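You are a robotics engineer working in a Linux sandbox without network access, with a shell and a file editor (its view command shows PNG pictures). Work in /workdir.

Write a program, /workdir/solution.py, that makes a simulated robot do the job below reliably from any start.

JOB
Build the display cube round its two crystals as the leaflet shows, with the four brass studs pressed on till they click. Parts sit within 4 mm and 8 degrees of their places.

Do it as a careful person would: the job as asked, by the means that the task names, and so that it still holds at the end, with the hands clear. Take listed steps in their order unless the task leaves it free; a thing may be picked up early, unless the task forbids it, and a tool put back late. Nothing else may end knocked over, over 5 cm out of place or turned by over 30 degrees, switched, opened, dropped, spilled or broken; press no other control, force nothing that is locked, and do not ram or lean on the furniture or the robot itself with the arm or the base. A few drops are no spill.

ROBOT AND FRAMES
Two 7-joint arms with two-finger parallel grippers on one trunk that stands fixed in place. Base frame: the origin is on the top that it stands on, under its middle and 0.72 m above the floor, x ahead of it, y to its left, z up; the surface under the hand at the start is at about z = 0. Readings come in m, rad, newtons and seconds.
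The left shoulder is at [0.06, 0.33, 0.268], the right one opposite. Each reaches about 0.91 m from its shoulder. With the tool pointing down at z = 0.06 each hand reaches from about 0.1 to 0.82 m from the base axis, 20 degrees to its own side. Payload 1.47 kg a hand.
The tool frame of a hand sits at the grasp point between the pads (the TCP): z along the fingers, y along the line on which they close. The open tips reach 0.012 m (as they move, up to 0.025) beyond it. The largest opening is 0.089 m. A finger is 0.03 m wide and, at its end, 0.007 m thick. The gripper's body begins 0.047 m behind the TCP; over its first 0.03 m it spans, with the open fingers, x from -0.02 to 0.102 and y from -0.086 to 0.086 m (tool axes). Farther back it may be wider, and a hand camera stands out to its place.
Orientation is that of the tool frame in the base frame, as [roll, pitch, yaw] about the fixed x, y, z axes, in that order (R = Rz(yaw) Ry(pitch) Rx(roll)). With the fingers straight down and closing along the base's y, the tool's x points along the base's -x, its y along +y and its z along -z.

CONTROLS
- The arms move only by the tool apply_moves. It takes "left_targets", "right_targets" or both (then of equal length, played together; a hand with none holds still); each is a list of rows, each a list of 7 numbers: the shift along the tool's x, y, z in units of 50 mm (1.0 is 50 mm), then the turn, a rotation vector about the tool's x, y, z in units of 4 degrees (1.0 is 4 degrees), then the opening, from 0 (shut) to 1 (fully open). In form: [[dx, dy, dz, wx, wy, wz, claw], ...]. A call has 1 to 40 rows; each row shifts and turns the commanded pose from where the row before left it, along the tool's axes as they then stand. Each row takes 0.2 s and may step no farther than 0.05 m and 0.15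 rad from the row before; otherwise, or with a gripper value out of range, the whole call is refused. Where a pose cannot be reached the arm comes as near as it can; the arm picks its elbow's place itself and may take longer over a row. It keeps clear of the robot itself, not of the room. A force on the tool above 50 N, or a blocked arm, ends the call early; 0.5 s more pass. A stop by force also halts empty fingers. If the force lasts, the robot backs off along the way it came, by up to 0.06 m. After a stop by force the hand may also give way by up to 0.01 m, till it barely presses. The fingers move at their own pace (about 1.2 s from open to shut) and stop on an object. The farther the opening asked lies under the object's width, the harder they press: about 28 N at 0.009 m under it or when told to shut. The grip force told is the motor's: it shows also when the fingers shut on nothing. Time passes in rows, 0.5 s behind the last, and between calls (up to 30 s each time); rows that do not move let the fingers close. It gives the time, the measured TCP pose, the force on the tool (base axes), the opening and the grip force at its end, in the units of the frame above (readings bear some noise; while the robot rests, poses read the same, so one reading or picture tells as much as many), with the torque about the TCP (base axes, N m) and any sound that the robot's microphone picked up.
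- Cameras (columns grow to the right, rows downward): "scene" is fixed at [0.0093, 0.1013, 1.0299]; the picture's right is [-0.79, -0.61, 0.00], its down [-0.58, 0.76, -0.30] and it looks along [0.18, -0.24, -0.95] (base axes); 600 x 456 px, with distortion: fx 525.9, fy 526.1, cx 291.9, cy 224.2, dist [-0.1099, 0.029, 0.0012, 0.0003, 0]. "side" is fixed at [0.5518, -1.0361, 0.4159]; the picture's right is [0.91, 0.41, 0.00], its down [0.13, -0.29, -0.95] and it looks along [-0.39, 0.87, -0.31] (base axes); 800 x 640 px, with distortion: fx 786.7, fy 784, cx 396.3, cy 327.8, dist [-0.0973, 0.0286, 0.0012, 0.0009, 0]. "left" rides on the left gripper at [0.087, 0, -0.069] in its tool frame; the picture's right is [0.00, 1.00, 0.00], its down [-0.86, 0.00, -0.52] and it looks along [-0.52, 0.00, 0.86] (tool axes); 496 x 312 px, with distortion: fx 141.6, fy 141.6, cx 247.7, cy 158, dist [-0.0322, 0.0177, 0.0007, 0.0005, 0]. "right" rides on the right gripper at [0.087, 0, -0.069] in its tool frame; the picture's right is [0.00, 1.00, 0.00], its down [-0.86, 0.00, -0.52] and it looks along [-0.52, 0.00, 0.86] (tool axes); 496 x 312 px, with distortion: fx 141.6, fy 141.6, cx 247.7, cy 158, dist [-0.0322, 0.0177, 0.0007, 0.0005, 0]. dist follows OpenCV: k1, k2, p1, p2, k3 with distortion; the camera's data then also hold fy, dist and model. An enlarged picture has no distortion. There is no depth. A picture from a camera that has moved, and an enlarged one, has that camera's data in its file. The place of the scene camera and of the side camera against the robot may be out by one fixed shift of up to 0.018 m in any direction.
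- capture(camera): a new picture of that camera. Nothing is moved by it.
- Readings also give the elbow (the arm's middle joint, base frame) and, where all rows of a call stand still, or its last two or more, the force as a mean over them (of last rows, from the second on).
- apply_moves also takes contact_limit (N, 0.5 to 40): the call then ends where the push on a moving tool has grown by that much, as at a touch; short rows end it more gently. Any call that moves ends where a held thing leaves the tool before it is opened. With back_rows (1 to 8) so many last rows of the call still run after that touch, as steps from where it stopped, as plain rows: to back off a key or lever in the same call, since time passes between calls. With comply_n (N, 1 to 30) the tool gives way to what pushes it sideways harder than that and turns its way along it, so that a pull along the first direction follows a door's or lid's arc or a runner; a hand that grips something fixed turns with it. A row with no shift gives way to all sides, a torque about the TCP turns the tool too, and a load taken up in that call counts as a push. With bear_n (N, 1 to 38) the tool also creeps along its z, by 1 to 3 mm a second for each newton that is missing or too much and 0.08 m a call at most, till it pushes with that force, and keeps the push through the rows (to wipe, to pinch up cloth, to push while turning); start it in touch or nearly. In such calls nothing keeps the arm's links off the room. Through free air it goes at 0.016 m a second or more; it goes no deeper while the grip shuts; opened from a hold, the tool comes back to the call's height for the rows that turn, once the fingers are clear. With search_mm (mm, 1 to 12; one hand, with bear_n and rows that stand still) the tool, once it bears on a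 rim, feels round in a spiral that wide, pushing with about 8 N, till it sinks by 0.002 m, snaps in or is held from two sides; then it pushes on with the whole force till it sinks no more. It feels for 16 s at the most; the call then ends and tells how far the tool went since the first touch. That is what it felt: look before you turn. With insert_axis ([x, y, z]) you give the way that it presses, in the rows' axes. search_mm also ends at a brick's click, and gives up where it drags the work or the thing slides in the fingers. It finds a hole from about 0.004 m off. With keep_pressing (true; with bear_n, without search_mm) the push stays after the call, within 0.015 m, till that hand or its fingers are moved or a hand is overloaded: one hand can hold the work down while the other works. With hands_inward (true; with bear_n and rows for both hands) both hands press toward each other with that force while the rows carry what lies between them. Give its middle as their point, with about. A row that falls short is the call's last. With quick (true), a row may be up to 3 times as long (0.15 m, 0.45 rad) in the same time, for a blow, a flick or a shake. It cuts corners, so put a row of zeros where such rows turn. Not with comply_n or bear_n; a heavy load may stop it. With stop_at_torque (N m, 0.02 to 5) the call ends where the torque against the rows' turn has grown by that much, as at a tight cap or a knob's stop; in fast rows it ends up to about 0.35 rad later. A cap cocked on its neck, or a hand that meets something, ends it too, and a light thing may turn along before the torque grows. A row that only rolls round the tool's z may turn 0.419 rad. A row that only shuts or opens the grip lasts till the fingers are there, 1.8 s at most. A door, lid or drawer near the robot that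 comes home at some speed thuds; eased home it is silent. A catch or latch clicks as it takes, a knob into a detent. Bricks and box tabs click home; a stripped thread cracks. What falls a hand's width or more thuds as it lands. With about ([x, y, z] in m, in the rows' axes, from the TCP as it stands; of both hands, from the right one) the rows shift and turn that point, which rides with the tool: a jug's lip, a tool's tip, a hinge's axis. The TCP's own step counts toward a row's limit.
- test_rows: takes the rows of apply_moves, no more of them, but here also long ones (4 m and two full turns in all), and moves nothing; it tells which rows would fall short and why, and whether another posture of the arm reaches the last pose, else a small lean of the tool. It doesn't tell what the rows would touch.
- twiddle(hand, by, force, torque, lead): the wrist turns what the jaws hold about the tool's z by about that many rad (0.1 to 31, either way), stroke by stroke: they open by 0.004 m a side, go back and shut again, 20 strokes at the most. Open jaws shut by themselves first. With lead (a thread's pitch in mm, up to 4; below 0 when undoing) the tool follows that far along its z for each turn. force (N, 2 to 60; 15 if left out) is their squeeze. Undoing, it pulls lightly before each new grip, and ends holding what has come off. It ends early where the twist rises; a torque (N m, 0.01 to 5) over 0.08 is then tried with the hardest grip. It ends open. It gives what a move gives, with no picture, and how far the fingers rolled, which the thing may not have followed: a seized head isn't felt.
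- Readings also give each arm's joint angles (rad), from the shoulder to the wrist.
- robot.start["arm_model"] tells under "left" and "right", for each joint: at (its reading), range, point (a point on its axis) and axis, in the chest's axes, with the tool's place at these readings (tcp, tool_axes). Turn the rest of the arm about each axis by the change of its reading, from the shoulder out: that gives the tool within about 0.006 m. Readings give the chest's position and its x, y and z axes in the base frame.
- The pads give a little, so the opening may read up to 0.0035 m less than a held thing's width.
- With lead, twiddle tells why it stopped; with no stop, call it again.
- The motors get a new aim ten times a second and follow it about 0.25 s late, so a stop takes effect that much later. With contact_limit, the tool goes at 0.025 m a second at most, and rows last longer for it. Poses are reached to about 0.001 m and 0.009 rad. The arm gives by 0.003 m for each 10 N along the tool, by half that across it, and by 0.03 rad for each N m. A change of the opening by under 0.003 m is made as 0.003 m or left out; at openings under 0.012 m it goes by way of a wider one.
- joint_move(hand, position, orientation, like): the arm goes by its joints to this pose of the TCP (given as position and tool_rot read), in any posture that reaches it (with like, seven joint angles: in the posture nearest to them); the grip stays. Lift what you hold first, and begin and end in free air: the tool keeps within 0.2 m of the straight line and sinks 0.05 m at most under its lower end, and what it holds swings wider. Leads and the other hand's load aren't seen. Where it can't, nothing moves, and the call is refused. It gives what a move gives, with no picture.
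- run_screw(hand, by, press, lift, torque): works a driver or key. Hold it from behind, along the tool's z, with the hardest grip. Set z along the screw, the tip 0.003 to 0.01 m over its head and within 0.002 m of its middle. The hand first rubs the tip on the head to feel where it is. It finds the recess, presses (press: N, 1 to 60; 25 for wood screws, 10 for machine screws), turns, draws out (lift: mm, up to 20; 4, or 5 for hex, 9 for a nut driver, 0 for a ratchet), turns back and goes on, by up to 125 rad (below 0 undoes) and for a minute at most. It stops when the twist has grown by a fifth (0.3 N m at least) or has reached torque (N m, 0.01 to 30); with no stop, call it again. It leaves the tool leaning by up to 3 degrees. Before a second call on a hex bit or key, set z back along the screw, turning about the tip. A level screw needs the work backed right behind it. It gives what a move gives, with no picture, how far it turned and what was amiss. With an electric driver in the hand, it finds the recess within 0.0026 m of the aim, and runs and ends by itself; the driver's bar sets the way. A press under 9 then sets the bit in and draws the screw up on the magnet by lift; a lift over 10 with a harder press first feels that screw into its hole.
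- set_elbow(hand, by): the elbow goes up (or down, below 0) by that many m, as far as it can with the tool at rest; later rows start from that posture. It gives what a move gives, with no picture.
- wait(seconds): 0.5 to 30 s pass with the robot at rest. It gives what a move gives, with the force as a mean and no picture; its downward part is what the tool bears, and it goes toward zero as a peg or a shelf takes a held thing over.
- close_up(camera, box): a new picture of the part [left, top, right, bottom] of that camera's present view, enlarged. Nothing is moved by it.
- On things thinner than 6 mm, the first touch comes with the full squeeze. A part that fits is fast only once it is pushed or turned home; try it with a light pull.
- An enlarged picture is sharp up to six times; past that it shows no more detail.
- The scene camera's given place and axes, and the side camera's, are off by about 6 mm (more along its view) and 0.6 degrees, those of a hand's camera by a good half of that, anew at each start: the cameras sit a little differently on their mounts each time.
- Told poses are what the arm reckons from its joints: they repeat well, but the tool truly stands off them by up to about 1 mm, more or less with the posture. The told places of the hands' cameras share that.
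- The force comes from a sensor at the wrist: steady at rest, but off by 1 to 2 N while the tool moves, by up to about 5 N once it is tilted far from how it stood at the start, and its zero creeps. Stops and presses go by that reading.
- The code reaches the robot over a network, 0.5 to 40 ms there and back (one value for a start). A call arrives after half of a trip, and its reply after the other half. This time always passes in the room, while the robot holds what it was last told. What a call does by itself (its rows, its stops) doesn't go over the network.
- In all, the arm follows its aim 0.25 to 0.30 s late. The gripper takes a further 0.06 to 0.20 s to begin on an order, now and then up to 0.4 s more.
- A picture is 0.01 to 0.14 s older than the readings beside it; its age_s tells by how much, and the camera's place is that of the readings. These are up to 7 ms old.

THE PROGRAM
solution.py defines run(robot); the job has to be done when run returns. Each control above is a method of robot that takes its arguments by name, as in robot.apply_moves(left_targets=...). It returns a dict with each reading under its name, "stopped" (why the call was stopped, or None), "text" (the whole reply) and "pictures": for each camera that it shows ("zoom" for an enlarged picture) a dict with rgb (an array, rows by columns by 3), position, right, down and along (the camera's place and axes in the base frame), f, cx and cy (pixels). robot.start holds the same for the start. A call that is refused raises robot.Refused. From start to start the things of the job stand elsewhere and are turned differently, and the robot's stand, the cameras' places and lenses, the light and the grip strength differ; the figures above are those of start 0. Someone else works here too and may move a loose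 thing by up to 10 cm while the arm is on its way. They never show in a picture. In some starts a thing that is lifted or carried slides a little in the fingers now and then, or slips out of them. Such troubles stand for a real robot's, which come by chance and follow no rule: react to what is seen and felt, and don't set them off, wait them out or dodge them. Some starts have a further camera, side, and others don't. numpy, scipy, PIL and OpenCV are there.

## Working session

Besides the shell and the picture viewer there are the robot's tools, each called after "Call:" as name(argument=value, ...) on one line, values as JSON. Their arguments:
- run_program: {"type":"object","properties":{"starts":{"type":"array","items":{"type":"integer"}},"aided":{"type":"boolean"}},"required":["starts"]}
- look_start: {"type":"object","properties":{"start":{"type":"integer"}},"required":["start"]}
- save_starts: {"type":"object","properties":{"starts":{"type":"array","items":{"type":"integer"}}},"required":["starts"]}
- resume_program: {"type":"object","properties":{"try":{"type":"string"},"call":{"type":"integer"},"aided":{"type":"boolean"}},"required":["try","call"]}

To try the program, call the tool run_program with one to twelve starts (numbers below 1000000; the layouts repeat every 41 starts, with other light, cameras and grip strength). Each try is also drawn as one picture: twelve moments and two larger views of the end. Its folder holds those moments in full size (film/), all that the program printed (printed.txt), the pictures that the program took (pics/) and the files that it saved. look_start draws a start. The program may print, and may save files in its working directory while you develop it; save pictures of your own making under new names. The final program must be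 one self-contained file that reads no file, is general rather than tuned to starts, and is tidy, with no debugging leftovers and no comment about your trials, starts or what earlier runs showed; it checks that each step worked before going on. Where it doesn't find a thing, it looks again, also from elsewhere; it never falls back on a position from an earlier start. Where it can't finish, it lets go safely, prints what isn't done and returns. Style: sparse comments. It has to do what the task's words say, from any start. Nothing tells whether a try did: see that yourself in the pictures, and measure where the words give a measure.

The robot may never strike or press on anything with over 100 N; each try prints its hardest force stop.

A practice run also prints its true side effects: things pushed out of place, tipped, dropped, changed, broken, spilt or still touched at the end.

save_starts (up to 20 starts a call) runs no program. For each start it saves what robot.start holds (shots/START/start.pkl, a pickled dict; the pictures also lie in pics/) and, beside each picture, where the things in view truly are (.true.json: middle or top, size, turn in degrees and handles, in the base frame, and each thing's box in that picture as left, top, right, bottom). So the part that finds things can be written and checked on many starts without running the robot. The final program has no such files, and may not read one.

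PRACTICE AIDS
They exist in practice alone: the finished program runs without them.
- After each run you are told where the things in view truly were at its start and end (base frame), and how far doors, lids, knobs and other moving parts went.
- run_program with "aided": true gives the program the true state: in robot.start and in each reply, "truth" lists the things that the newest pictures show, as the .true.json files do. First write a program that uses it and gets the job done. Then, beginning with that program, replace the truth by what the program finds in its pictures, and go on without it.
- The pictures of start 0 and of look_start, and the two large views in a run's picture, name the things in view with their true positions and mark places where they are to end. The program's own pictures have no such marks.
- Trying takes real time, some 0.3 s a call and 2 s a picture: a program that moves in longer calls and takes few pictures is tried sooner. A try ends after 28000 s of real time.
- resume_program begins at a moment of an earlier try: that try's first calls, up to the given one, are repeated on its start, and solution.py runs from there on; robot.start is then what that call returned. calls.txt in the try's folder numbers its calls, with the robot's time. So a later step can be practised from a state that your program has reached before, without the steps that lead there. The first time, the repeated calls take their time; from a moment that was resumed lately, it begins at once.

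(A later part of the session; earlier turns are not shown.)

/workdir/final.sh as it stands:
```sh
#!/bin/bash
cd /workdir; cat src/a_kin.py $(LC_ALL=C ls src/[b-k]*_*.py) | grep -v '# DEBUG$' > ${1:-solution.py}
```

```bash
cd /workdir && ./final.sh final_c.py && wc final_c.py && sed -n 1,620p final_c.py
```

```text
  2493  15884 125976 final_c.py
"""Builds the display cube: crystals, mirror, side panes, clips, top pane, studs."""
from collections import namedtuple
from copy import copy
from itertools import product

import cv2
import numpy as np
from scipy.optimize import least_squares
from scipy.spatial.transform import Rotation

# ---------------------------------------------------------------- geometry

HANDS = ("left", "right")
UP = np.array([0.0, 0.0, 1.0])


class Trouble(Exception):
    """A step that could not be done as planned."""


class NoWay(Trouble):
    """An arm can't get to where it was sent."""


class Stuck(Trouble):
    """A part can't be put in its place as it is held."""


class OutOfReach(Trouble):
    def __init__(self, part):
        super().__init__(f"no hand can take the {part.kind.name}")
        self.part = part


class Lost(Trouble):
    """A thing is not where it was last seen."""

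    def __init__(self, part):
        super().__init__(f"the {part.kind.name} is not where it was")
        self.part = part


class Dropped(Lost):
    """A part has slipped out of the fingers."""


def vec(*v):
    return np.array(v, float)


def norm(v):
    return np.linalg.norm(v, axis=-1)


def rot(v):
    return Rotation.from_rotvec(v).as_matrix()


def rotvec(R):
    return Rotation.from_matrix(R).as_rotvec()


def rz(a):
    return rot([0, 0, a])


def wrap(a, period=2 * np.pi):
    return (a + period / 2) % period - period / 2


def frame(p=(0, 0, 0), R=None):
    T = np.eye(4)
    T[:3, 3] = p
    if R is not None:
        T[:3, :3] = R
    return T


def flat(x, y, yaw=0.0, z=0.0):
    return frame((x, y, z), rz(yaw))


def inv(T):
    return frame(-T[:3, :3].T @ T[:3, 3], T[:3, :3].T)


def put(T, points):
    return np.asarray(points, float) @ T[:3, :3].T + T[:3, 3]


def moved(T, d):
    return frame(T[:3, 3] + d, T[:3, :3])


def round_about(points, margin):
    return np.vstack([points + d for d in margin * np.vstack([np.eye(3)[:2], -np.eye(3)[:2]])])


def nudge(x):
    return frame(x[:3], rot(x[3:6]))


def yaw_of(T):
    return np.arctan2(T[1, 0], T[0, 0])


def lean_of(T):
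    return np.arccos(np.clip(T[2, 2], -1, 1))


def down(yaw, tilt=0.0):
    """Fingers down, camera looking toward yaw; a tilt above 0 raises the camera and turns it downward."""
    return rz(yaw) @ np.diag([-1.0, 1.0, -1.0]) @ rot([0, tilt, 0])


# ---------------------------------------------------------------- arm model

# The right arm with all joints at zero, from its shoulder; the left arm is its mirror image.
JOINT_AT = vec([0, 0, 0], [0, 0, 0], [0, 0, .293], [.0525, 0, .293], [-.025, 0, .6355], [-.025, 0, .6355],
               [-.101, 0, .7325])
TOOL_ZERO = frame((-.101, 0, .8823), np.diag([-1.0, -1.0, 1.0]))
LINK_BALLS = vec(  # link, x, y, z, radius
    [1, 0, 0, -.08, .049], [1, 0, -.005, 0, .055],
    [2, 0, .07, 0, .053], [2, 0, .07, .057, .051], [2, 0, .07, .115, .053], [2, 0, .01, .11, .05],
    [2, 0, 0, .17, .047],
    [3, .008, .005, .235, .047], [3, .05, .022, .293, .053],
    [4, .05, -.06, .293, .053], [4, .012, -.06, .337, .049], [4, -.022, -.06, .378, .052],
    [4, -.025, 0, .38, .048], [4, -.025, 0, .43, .045],
    [5, -.025, 0, .477, .046], [5, -.025, -.04, .525, .042], [5, -.025, -.055, .578, .04],
    [5, -.025, -.052, .635, .046],
    [6, -.025, .012, .635, .05], [6, -.065, .01, .635, .048], [6, -.101, 0, .632, .05],
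    [6, -.101, 0, .69, .046], [6, -.158, 0, .62, .024])
LINK = LINK_BALLS[:, 0].astype(int)


class Kinematics:
    def __init__(self, hand, start):
        model = start["arm_model"][hand]
        self.shoulder = np.round(vec(*model["point"][0]) + start["chest position"], 3)
        self.mirror = vec(1, -1 if hand == "left" else 1, 1)
        self.low, self.high = np.array(model["range"]).T
        self.low[1] = -1.06  # the upper arm doesn't lean far back

    def chain(self, q):
        """Turn and shift of every link for many postures, in the unmirrored shoulder frame."""
        n = len(q)
        R, t = np.tile(np.eye(3), (n, 1, 1)), np.zeros((n, 3))
        Rs, ts = [R], [t]
        cos, sin = np.cos(q), np.sin(q)
        for j in range(7):
            a, b = (2, 0) if j % 2 else (0, 1)
            new = R.copy()
            c, s = cos[:, j, None], sin[:, j, None]
            new[:, :, a] = c * R[:, :, a] + s * R[:, :, b]
            new[:, :, b] = c * R[:, :, b] - s * R[:, :, a]
            t = t + (R - new) @ JOINT_AT[j]
            R = new
            Rs.append(R)
            ts.append(t)
        return np.stack(Rs, 1), np.stack(ts, 1)

    def tools(self, R, t):
        m = self.mirror
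        T = np.tile(np.eye(4), (len(R), 1, 1))
        T[:, :3, :3] = (R[:, 7] @ TOOL_ZERO[:3, :3]) * np.outer(m, m)
        T[:, :3, 3] = (R[:, 7] @ TOOL_ZERO[:3, 3] + t[:, 7]) * m + self.shoulder
        return T

    def fk(self, q):
        T = self.tools(*self.chain(np.atleast_2d(q)))
        return T if np.ndim(q) > 1 else T[0]

    def balls(self, q):
        R, t = self.chain(np.atleast_2d(q))
        c = np.einsum("nkij,kj->nki", R[:, LINK], LINK_BALLS[:, 1:4]) + t[:, LINK]
        return c * self.mirror + self.shoulder, self.tools(R, t)

    def ik(self, goals, seeds, steps=40, slack=0.06):
        """Damped least squares from each seed to its goal; gives the postures and which arrived."""
        m = self.mirror
        q = np.array(seeds, float).reshape(-1, 7)
        goals = np.broadcast_to(goals, (len(q), 4, 4))
        gR = goals[:, :3, :3] * np.outer(m, m) @ TOOL_ZERO[:3, :3]
        gp = (goals[:, :3, 3] - self.shoulder) * m
        done = np.zeros(len(q), bool)
        for _ in range(steps):
            k = np.flatnonzero(~done)
            R, t = self.chain(q[k])
            p = R[:, 7] @ TOOL_ZERO[:3, 3] + t[:, 7]
            e = np.hstack([gp[k] - p, .3 * rotvec(gR[k] @ R[:, 7].transpose(0, 2, 1))])
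            size = norm(e)
            done[k] = size < 5e-5
            if done.all():
                break
            axes = np.stack([R[:, j, :, 1 if j % 2 else 2] for j in range(7)], 1)
            at = np.einsum("nkij,kj->nki", R[:, :7], JOINT_AT) + t[:, :7]
            J = np.concatenate([np.cross(axes, p[:, None] - at), .3 * axes], 2)
            pull = np.einsum("nji,ni->nj", J, e)
            J[((q[k] <= self.low + slack) & (pull < 0)) | ((q[k] >= self.high - slack) & (pull > 0))] = 0
            H = J.transpose(0, 2, 1) @ J + (1e-5 + .1 * size ** 2)[:, None, None] * np.eye(6)
            dq = (J @ np.linalg.solve(H, e[..., None]))[..., 0]
            dq *= np.minimum(1, .6 / (np.abs(dq).max(1) + 1e-9))[:, None]
            q[k] = np.clip(q[k] + dq, self.low + slack, self.high - slack)
        return q, done


def tip_of(gap):
    """How far the finger tips reach past the TCP."""
    return np.sqrt(.055 ** 2 - (gap / 2 - .009) ** 2) - .030


def fingertip(R, gap=0.0):
    """The lowest place on the fingers' ends, in the frame of a tool that is turned by R."""
    return vec(*-vec(.0135, .006) * np.sign(R[2, :2]) * (np.abs(R[2, :2]) > .1), tip_of(gap))


def hand_balls(gap):
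    tip, half = tip_of(gap), gap / 2
    wide = gap / MAX_GAP
    elbow = vec(.046 + .031 * wide, -.047 - .025 * wide ** 2)
    balls = [[.086, 0, -.079, .021], [.058, 0, -.102, .012], [-.04, 0, -.103, .026], [0, 0, -.15, .043]]
    for s in (-1, 1):
        balls += [[x, s * (half + .0035), tip - .0038, .0038] for x in (-.012, -.004, .004, .012)]
        balls += [[x, s * (half + .0085), tip - z, .0085] for x in (-.007, .007) for z in (.016, .03, .044)]
        balls += [[0, s * elbow[0], elbow[1], .013],
                  [0, s * (elbow[0] + half + .012) / 2, (elbow[1] + tip - .047) / 2, .013],
                  [0, s * .017, -.112, .04], [.008, s * .025, -.07, .028], [-.008, s * .025, -.07, .028]]
    return vec(*balls)


def block(T, centre, size, round_=0.0):
    """An obstacle: a box with its upright edges rounded."""
    return inv(T @ frame(centre)), vec(*size) / 2, round_


def drum(T, z0, z1, radius):
    return block(T, (0, 0, (z0 + z1) / 2), (2 * radius, 2 * radius, z1 - z0), radius)


def distance(obstacle, points):
    back, half, r = obstacle
    d = np.abs(put(back, points)) - half
    x, y = d[..., 0] + r, d[..., 1] + r
    side = np.hypot(np.maximum(x, 0), np.maximum(y, 0)) + np.minimum(np.maximum(x, y), 0) - r
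    z = d[..., 2]
    return np.hypot(np.maximum(side, 0), np.maximum(z, 0)) + np.minimum(np.maximum(side, z), 0)


def stand_blocks(shoulders):
    blocks = [drum(frame(), 0, .047, .049), drum(frame(), 0, .09, .04),
              block(frame(), (-.008, 0, .1), (.17, .054, .026), .005),
              drum(frame((.006, 0, .1), rot([0, -.22, 0])), 0, .8, .023),
              block(frame(), (-.13, 0, .8), (.16, .2, .16))]
    for x, y, _ in shoulders:
        blocks += [drum(flat(x, y), 0, .17, .048), drum(flat(x, y), 0, .013, .064),
                   block(flat(x, y), (-.06, 0, .03), (.07, .055, .04))]
    return blocks


def guard_balls(shoulders):
    """The zones round the arms' feet that the robot itself won't let a hand into."""
    return np.vstack([vec([.017, 0, .06, .07], [.009, 0, .13, .061], [.005, 0, .16, .061], [.003, 0, .19, .064])
                      + [x, y, 0, 0] for x, y, _ in shoulders])


# ---------------------------------------------------------------- motion

MAX_GAP = .0888
JOINT_MARGIN = .16


class Space:
    """What one arm has to keep clear of, at one moment."""

    def __init__(self, arm, things, gap=None, load=None, margin=.004, other=None, alone=False):
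        self.kin, self.things, self.margin = arm.kin, things, margin
        self.stand, self.guard, self.shunned = arm.stand, arm.guard, arm.shunned
        self.hand = hand_balls(arm.gap if gap is None else gap)
        self.fingers = len(self.hand)
        if load is not None:
            self.hand = np.vstack([self.hand, load])
        self.other = vec([0, 0, 9, 0]) if alone else arm.other.body(other)

    def hand_points(self, T):
        return np.einsum("nij,kj->nki", T[:, :3, :3], self.hand[:, :3]) + T[:, None, :3, 3]

    @staticmethod
    def apart(points, radii, blocks):
        room = np.full(len(points), 1.0)
        low, high = points.min((0, 1)), points.max((0, 1))
        for b in blocks:
            if distance(b, (low + high) / 2) < norm(high - low) / 2 + .12:
                room = np.minimum(room, (distance(b, points) - radii).min(1))
        return room

    def hand_room(self, T):
        """Clearance of the gripper and its load beyond the margin; below 0 is too close."""
        points, r = self.hand_points(T), self.hand[:, 3]
        spare = np.where(r > .01, .004, 0) + self.margin
        floor = (points[..., 2] - r - np.where(r > .01, .008, 0))[:, :self.fingers].min(1)
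        if self.margin > .005:
            floor = np.minimum(floor, (points[..., 2] - r).min(1) - self.margin)
        guarded = norm(points[:, :self.fingers, None] - self.guard[:, :3]) - self.guard[:, 3] - r[:self.fingers, None]
        return np.minimum.reduce([self.apart(points, r + spare, self.things),
                                  self.apart(points, r + spare + .001, self.stand),
                                  guarded.min((1, 2)) - min(self.margin, .006) + .0015,
                                  np.where(floor > 0, 1, floor)])

    def room(self, q):
        q = np.atleast_2d(q)
        links, T = self.kin.balls(q)
        r = LINK_BALLS[:, 4]
        big = self.hand[:, 3] > .008
        moving = np.concatenate([links, self.hand_points(T)[:, big]], 1)
        size = np.r_[r, self.hand[big, 3]]
        index = np.r_[LINK, np.full(big.sum(), 7)]
        arm = LINK >= 2
        rooms = [self.hand_room(T), links[:, arm, 2].min(1) - .08,
                 self.apart(links[:, arm], r[arm] + .012, self.things),
                 self.apart(links[:, arm], r[arm] + .008, self.stand),
                 (norm(moving[:, :, None] - self.other[:, :3]) - size[:, None] - self.other[:, 3]).min((1, 2)) - .028]
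        for near, far in ((LINK <= 2, index >= 5), (LINK == 1, index == 4), ((LINK == 3) | (LINK == 4), index == 7)):
            gaps = norm(links[:, near, None] - moving[:, None, far]) - r[near, None] - size[far]
            rooms.append(gaps.min((1, 2)) - .021)
        return np.minimum.reduce(rooms)

    def postures(self, goals, now):
        """For each goal, clear postures that reach it: (goal's index, posture, cost), cheapest first."""
        if not len(goals):
            return []
        kin = self.kin
        seeds, owner = [], []
        for i, T in enumerate(goals):
            x, y, _ = (put(T, [0, 0, -.24]) - kin.shoulder) * kin.mirror
            heading, reach = np.arctan2(y, x), np.hypot(x, y)
            lean, bend = np.interp(reach, [.1, .4, .7], [-.6, .1, 1.1]), np.interp(reach, [.1, .4, .7], [2.8, 2.1, .7])
            trials = [[heading - s, lean, s, bend, 0, 1.2, 0] for s in (0, .7, -.7)]
            trials += [[heading - s * .6, .9, s * 1.7, bend, -s * .9, 1.5, 0] for s in (1, -1)]
            seeds += trials + [now]
            owner += [i] * (len(trials) + 1)
        seeds, owner = np.array(seeds), np.array(owner)
        goals = np.array(goals)[owner]
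        seeds[:, 0] = np.clip(wrap(seeds[:, 0]), -2.8, 2.8)
        rel = kin.fk(seeds)[:, :3, :3].transpose(0, 2, 1) @ goals[:, :3, :3]
        roll = np.arctan2(rel[:, 1, 0] - rel[:, 0, 1], rel[:, 0, 0] + rel[:, 1, 1])
        seeds[:, 6] = np.clip(wrap(seeds[:, 6] + roll * kin.mirror[1]), -2.8, 2.8)
        q, ok = kin.ik(goals, seeds, slack=JOINT_MARGIN)
        ok &= (q[:, 3] > .5) & (q[:, 3] < 2.8)
        ok &= (np.abs(q[:, 2]) < 2.4) & (np.abs(q[:, 4]) < 2.2) & (np.abs(q[:, 5]) > .15)
        for posture in self.shunned:
            ok &= np.abs(q - posture).max(1) > .3
        q, owner = q[ok], owner[ok]
        if not len(q):
            return []
        room = self.room(q)
        edge = np.minimum(q - kin.low, kin.high - q).min(1)
        cost = (.06 * np.abs(q - now) @ vec(1, 1, 1, 1, .6, .6, .4) + .15 * np.abs(q[:, 2]) + .1 * np.abs(q[:, 4])
                + 25 * np.maximum(.025 - room, 0) + 2 * np.maximum(.4 - edge, 0) + np.maximum(.9 - q[:, 3], 0))
        return [(owner[k], q[k], cost[k]) for k in np.argsort(cost) if room[k] > 0]

    def slide(self, q, goal):
        """The posture after a straight move to goal, or None if that isn't clear."""
        start = self.kin.fk(q)
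        steps = int(max(norm(goal[:3, 3] - start[:3, 3]) / .015, norm(turn_between(start, goal)) / .1)) + 1
        path = []
        for k in range(1, steps + 1):
            new, ok = self.kin.ik(between(start, goal, k / steps), q, steps=12, slack=0)
            if not ok[0] or np.abs(new[0] - q).max() > .3:
                return None
            q = new[0]
            path.append(q)
        path = np.array(path)
        edge = np.minimum(path - self.kin.low, self.kin.high - path).min()
        return q if edge > JOINT_MARGIN - .05 and q[3] > .4 and self.room(path).min() > 0 else None

    def route(self, start, goal, rng):
        """Clear joint-space waypoints from start to goal, or None."""
        ends = np.minimum(self.room([start, goal]), 0) - .0005
        lowest = min(self.kin.fk([start, goal])[:, 2, 3].min() - .015, .2)

        def clear(a, b):
            n = int(np.abs(b - a) @ vec(.7, .7, .4, .5, .25, .3, .1) / .02) + 2
            q = np.linspace(a, b, n)
            need = np.minimum(np.where(norm(q - start) < .5, ends[0], 0), np.where(norm(q - goal) < .5, ends[1], 0))
            T = self.kin.fk(q)
            if T[:, 2, 2].max() > .3 or T[:, 2, 3].min() < lowest:
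                return False
            return all((self.room(q[k::4]) >= need[k::4]).all() for k in range(min(4, n)))

        def shorten(path):
            out = [path[0]]
            while len(path) > 1:
                k = next(k for k in range(len(path) - 1, 0, -1) if k == 1 or clear(path[0], path[k]))
                out.append(path[k])
                path = path[k:]
            return out

        def raised(q, dz):
            up, ok = self.kin.ik(moved(self.kin.fk(q), dz * UP), q, slack=JOINT_MARGIN)
            return up[0] if ok[0] else q

        if clear(start, goal):
            return [start, goal]
        for height in (.12, .18, .24, .32):
            path = [start, *(raised(q, max(height - self.kin.fk(q)[2, 3], 0)) for q in (start, goal)), goal]
            if all(clear(a, b) for a, b in zip(path, path[1:])):
                return shorten(path)
        trees = [([start], [-1]), ([goal], [-1])]
        low = np.maximum(np.minimum(start, goal) - .9, self.kin.low + JOINT_MARGIN)
        high = np.minimum(np.maximum(start, goal) + .9, self.kin.high - JOINT_MARGIN)

        def grow(tree, target, reach):
            k = int(np.argmin(norm(np.array(tree[0]) - target)))
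            d = target - tree[0][k]
            new = tree[0][k] + d * min(1, reach / (norm(d) + 1e-9))
            if self.room(new)[0] <= 0 or not clear(tree[0][k], new):
                return False
            tree[0].append(new)
            tree[1].append(k)
            return True

        def trace(tree):
            k, path = len(tree[0]) - 1, []
            while k >= 0:
                path.append(tree[0][k])
                k = tree[1][k]
            return path

        for n in range(700):
            a, b = trees[n % 2], trees[1 - n % 2]
            if grow(a, rng.uniform(low, high), rng.choice([.3, .6, 1.2])) and grow(b, a[0][-1], 99):
                return shorten(trace(trees[0])[::-1] + trace(trees[1])[1:])
        return None


def turn_between(A, B):
    return rotvec(A[:3, :3].T @ B[:3, :3])


def between(A, B, t):
    return frame(A[:3, 3] + t * (B[:3, 3] - A[:3, 3]), A[:3, :3] @ rot(t * turn_between(A, B)))


JOINT_STIFFNESS = 950.0
TOOL_GIVE = vec(.00015, .00015, .0003)


class Arm:
    def __init__(self, robot, name):
        self.robot, self.name = robot, name
        self.kin = Kinematics(name, robot.start)
        self.other = self.stand = self.guard = self.load = None
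        self.mount, self.bias = np.zeros(6), np.zeros(3)
        self.shunned, self.barred, self.heard = [], [], ""  # postures and grips that have failed
        self.read(robot.start)
        self.aim = self.T
        self.claw = min(self.gap / MAX_GAP, 1.0)
        self.lens = robot.start["pictures"][name]
        self.eye = inv(self.T) @ View(self.lens).T

    def read(self, reply):
        def get(key):
            return np.array(reply[f"{self.name}_{key}"], float)

        self.T = frame(get("position") - self.bias, Rotation.from_euler("xyz", get("tool_rot")).as_matrix())
        self.q, self.force, self.gap = get("joint angles"), get("force"), float(get("finger_gap"))
        self.torque, self.reply = get("ft_torque"), reply
        return self.listen(reply)

    def listen(self, reply):
        self.heard += "".join(line for line in reply["text"].lower().splitlines() if line.startswith("heard"))
        return reply

    def allows(self, poses):
        """Which of these poses of the tool are unlike the ones that have failed."""
        allowed = np.ones(len(poses), bool)
        for T in self.barred:
            allowed &= (norm((poses - T)[:, :3, 3]) > .012) | (norm(rotvec(poses[:, :3, :3] @ T[:3, :3].T)) > .22)
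        return allowed

    def twist_about(self, point):
        return self.torque + np.cross(self.T[:3, 3] - point, self.force)

    def stands(self, posture):
        return norm(np.diff(self.kin.balls([self.q, posture])[0][:, LINK > 2], axis=0)).max() < .05

    def body(self, q=None):
        """The arm and its gripper as balls: x, y, z, radius."""
        centres, T = self.kin.balls(self.q if q is None else q)
        grip = hand_balls(self.gap)
        return np.vstack([np.c_[centres[0], LINK_BALLS[:, 4]],
                          np.c_[put(T[0], grip[:, :3]), grip[:, 3]][grip[:, 3] > .008]])

    def rows(self, rows, **options):
        return self.read(self.robot.apply_moves(**{self.name + "_targets": rows}, **options))

    def steer(self, goal, step, rest=0, **options):
        start = self.aim
        n = int(max(norm(goal[:3, 3] - start[:3, 3]) / step, norm(turn_between(start, goal)) / .1)) + 1
        n = min(n, 40 - rest)
        poses = [between(start, goal, k / n) for k in range(n + 1)] + [goal] * rest
        rows = [[*((inv(a) @ b)[:3, 3] / .05), *(turn_between(a, b) / np.radians(4)), self.claw]
                for a, b in zip(poses, poses[1:])]
        self.aim = self.unloaded(self.T, self.force) if self.rows(rows, **options)["stopped"] else goal

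    def glide(self, goal, step=.02, **options):
        """A straight move; tells whether it ran to its end."""
        self.steer(goal, step, **options)
        return self.arrived(goal)

    def settle(self, goal):
        """A short move in free air that makes good what it misses its goal by."""
        if self.glide(goal, step=.006) and norm((self.T - goal)[:2, 3]) < .0009:
            return
        self.aim = self.T
        self.glide(goal, step=.006)

    def arrived(self, goal):
        there = norm(self.T[:3, 3] - goal[:3, 3]) < .002 + .0004 * norm(self.force)
        there = there and norm(turn_between(self.T, goal)) < .03 and not self.reply["stopped"]
        self.aim = goal if there else self.T
        return there

    def swing(self, path, space):
        """Follows joint-space waypoints in pieces short enough to be nearly straight; tells whether it arrived."""
        for a, b in zip(path, path[1:]):
            for n in range(1, 12):
                q = np.linspace(a, b, 2 * n + 1)
                p = self.kin.fk(q)[:, :3, 3]
                bulge = norm(p[1::2] - (p[:-1:2] + p[2::2]) / 2).max()
                if bulge < .025 and (np.abs(b - a) < n * vec(1, 1, 1, 1, 1, 1, 2.2)).all():
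                    break
            if not all(self.take_posture(posture, space) for posture in q[2::2]):
                return False
        return True

    def take_posture(self, posture, space, halvings=2):
        goal = self.kin.fk(posture)
        try:
            self.read(self.robot.joint_move(
                hand=self.name, position=goal[:3, 3].tolist(), like=posture.tolist(),
                orientation=Rotation.from_matrix(goal[:3, :3]).as_euler("xyz").tolist()))
        except self.robot.Refused:
            if space.slide(self.q, goal) is None:
                halves = ((self.q + posture) / 2, posture)
                return halvings > 0 and all(self.take_posture(q, space, halvings - 1) for q in halves)
            self.glide(moved(goal, -self.bias))
        return self.arrived(moved(goal, -self.bias)) and self.stands(posture)

    def grip(self, gap):
        self.claw = float(np.clip(gap / MAX_GAP, 0, 1))
        if self.rows([[0] * 6 + [self.claw]] * 2)["stopped"]:
            self.aim = self.T

    def unloaded(self, T, force):
        """The aim at which the springy arm stands at T while it bears this force."""
        poses = self.kin.fk(self.q + np.vstack([np.zeros(7), 1e-4 * np.eye(7)]))
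        J = np.hstack([poses[1:, :3, 3] - poses[0, :3, 3], rotvec(poses[1:, :3, :3] @ poses[0, :3, :3].T)]) / 1e-4
        give = J.T @ J[:, :3] @ force / JOINT_STIFFNESS
        give[:3] += T[:3, :3] @ (TOOL_GIVE * (force @ T[:3, :3]))
        return frame(T[:3, 3] - give[:3], rot(-give[3:]) @ T[:3, :3])

    def press(self, pose, force):
        """Bears straight down with about this force, over pose and at the height that the hand has reached."""
        self.steer(self.unloaded(moved(pose, (self.T[2, 3] - pose[2, 3]) * UP), force * UP), .002, 2)

    def bear_down(self, pose, force, unburdened):
        """Presses till the hand sinks no farther, and gives way a little to what pushes it sideways."""
        aside = np.zeros(3)
        for _ in range(32):
            height = self.T[2, 3]
            self.press(moved(pose, aside), force)
            push, borne = (self.force - unburdened) * [1, 1, 0], (self.force - unburdened)[2]
            if norm(push) > 1 and norm(aside) < .002:
                aside += min(.0003 * norm(push), .0007) * unit(push)
            elif height - self.T[2, 3] < .0005 and borne > force / 2:
                break
        return moved(pose, aside)

    def feel_in(self, force):
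        self.rows([[0] * 6 + [self.claw]] * 8, bear_n=force, insert_axis=(-self.T[2, :3]).tolist(), search_mm=3)
        self.aim = self.unloaded(self.T, self.force)

    def wipe(self, goal, force):
        """Presses down, and goes on pressing on the way to goal."""
        self.steer(goal, .003, bear_n=force, insert_axis=(-self.T[2, :3]).tolist())
        self.aim = self.unloaded(self.T, self.force)

    def holding(self):
        grip = self.load.way.grip
        return -grip.give < self.gap - grip.width < .003 and self.gap > .0015

    def view(self, box=None):
        if box is None:
            return View(self.listen(self.robot.capture(camera=self.name))["pictures"][self.name], self)
        return View(self.listen(self.robot.close_up(camera=self.name, box=box))["pictures"]["zoom"], self)

    def camera_at(self, T):
        """What the camera would see with the tool at T, without a picture."""
        view = View(self.lens, self)
        view.told, view.tool = T @ self.eye, T
        return view

    def zoom(self, points):
        """An enlarged picture that holds all the points."""
        return self.view(self.camera_at(self.T).box_round(points))


# ---------------------------------------------------------------- pictures

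class View:
    def __init__(self, picture, arm=None):
        self.rgb, self.arm = picture["rgb"], arm
        axes = np.array([picture["right"], picture["down"], picture["along"]], float).T
        self.told = frame(picture["position"] - (arm.bias if arm else np.zeros(3)),
                          Rotation.from_matrix(axes).as_matrix())
        self.f = vec(picture["f"], picture.get("fy", picture["f"]))
        self.c = vec(picture["cx"], picture["cy"])
        self.dist = np.array(picture.get("dist", np.zeros(5)), float)
        self.size = vec(*self.rgb.shape[1::-1])
```

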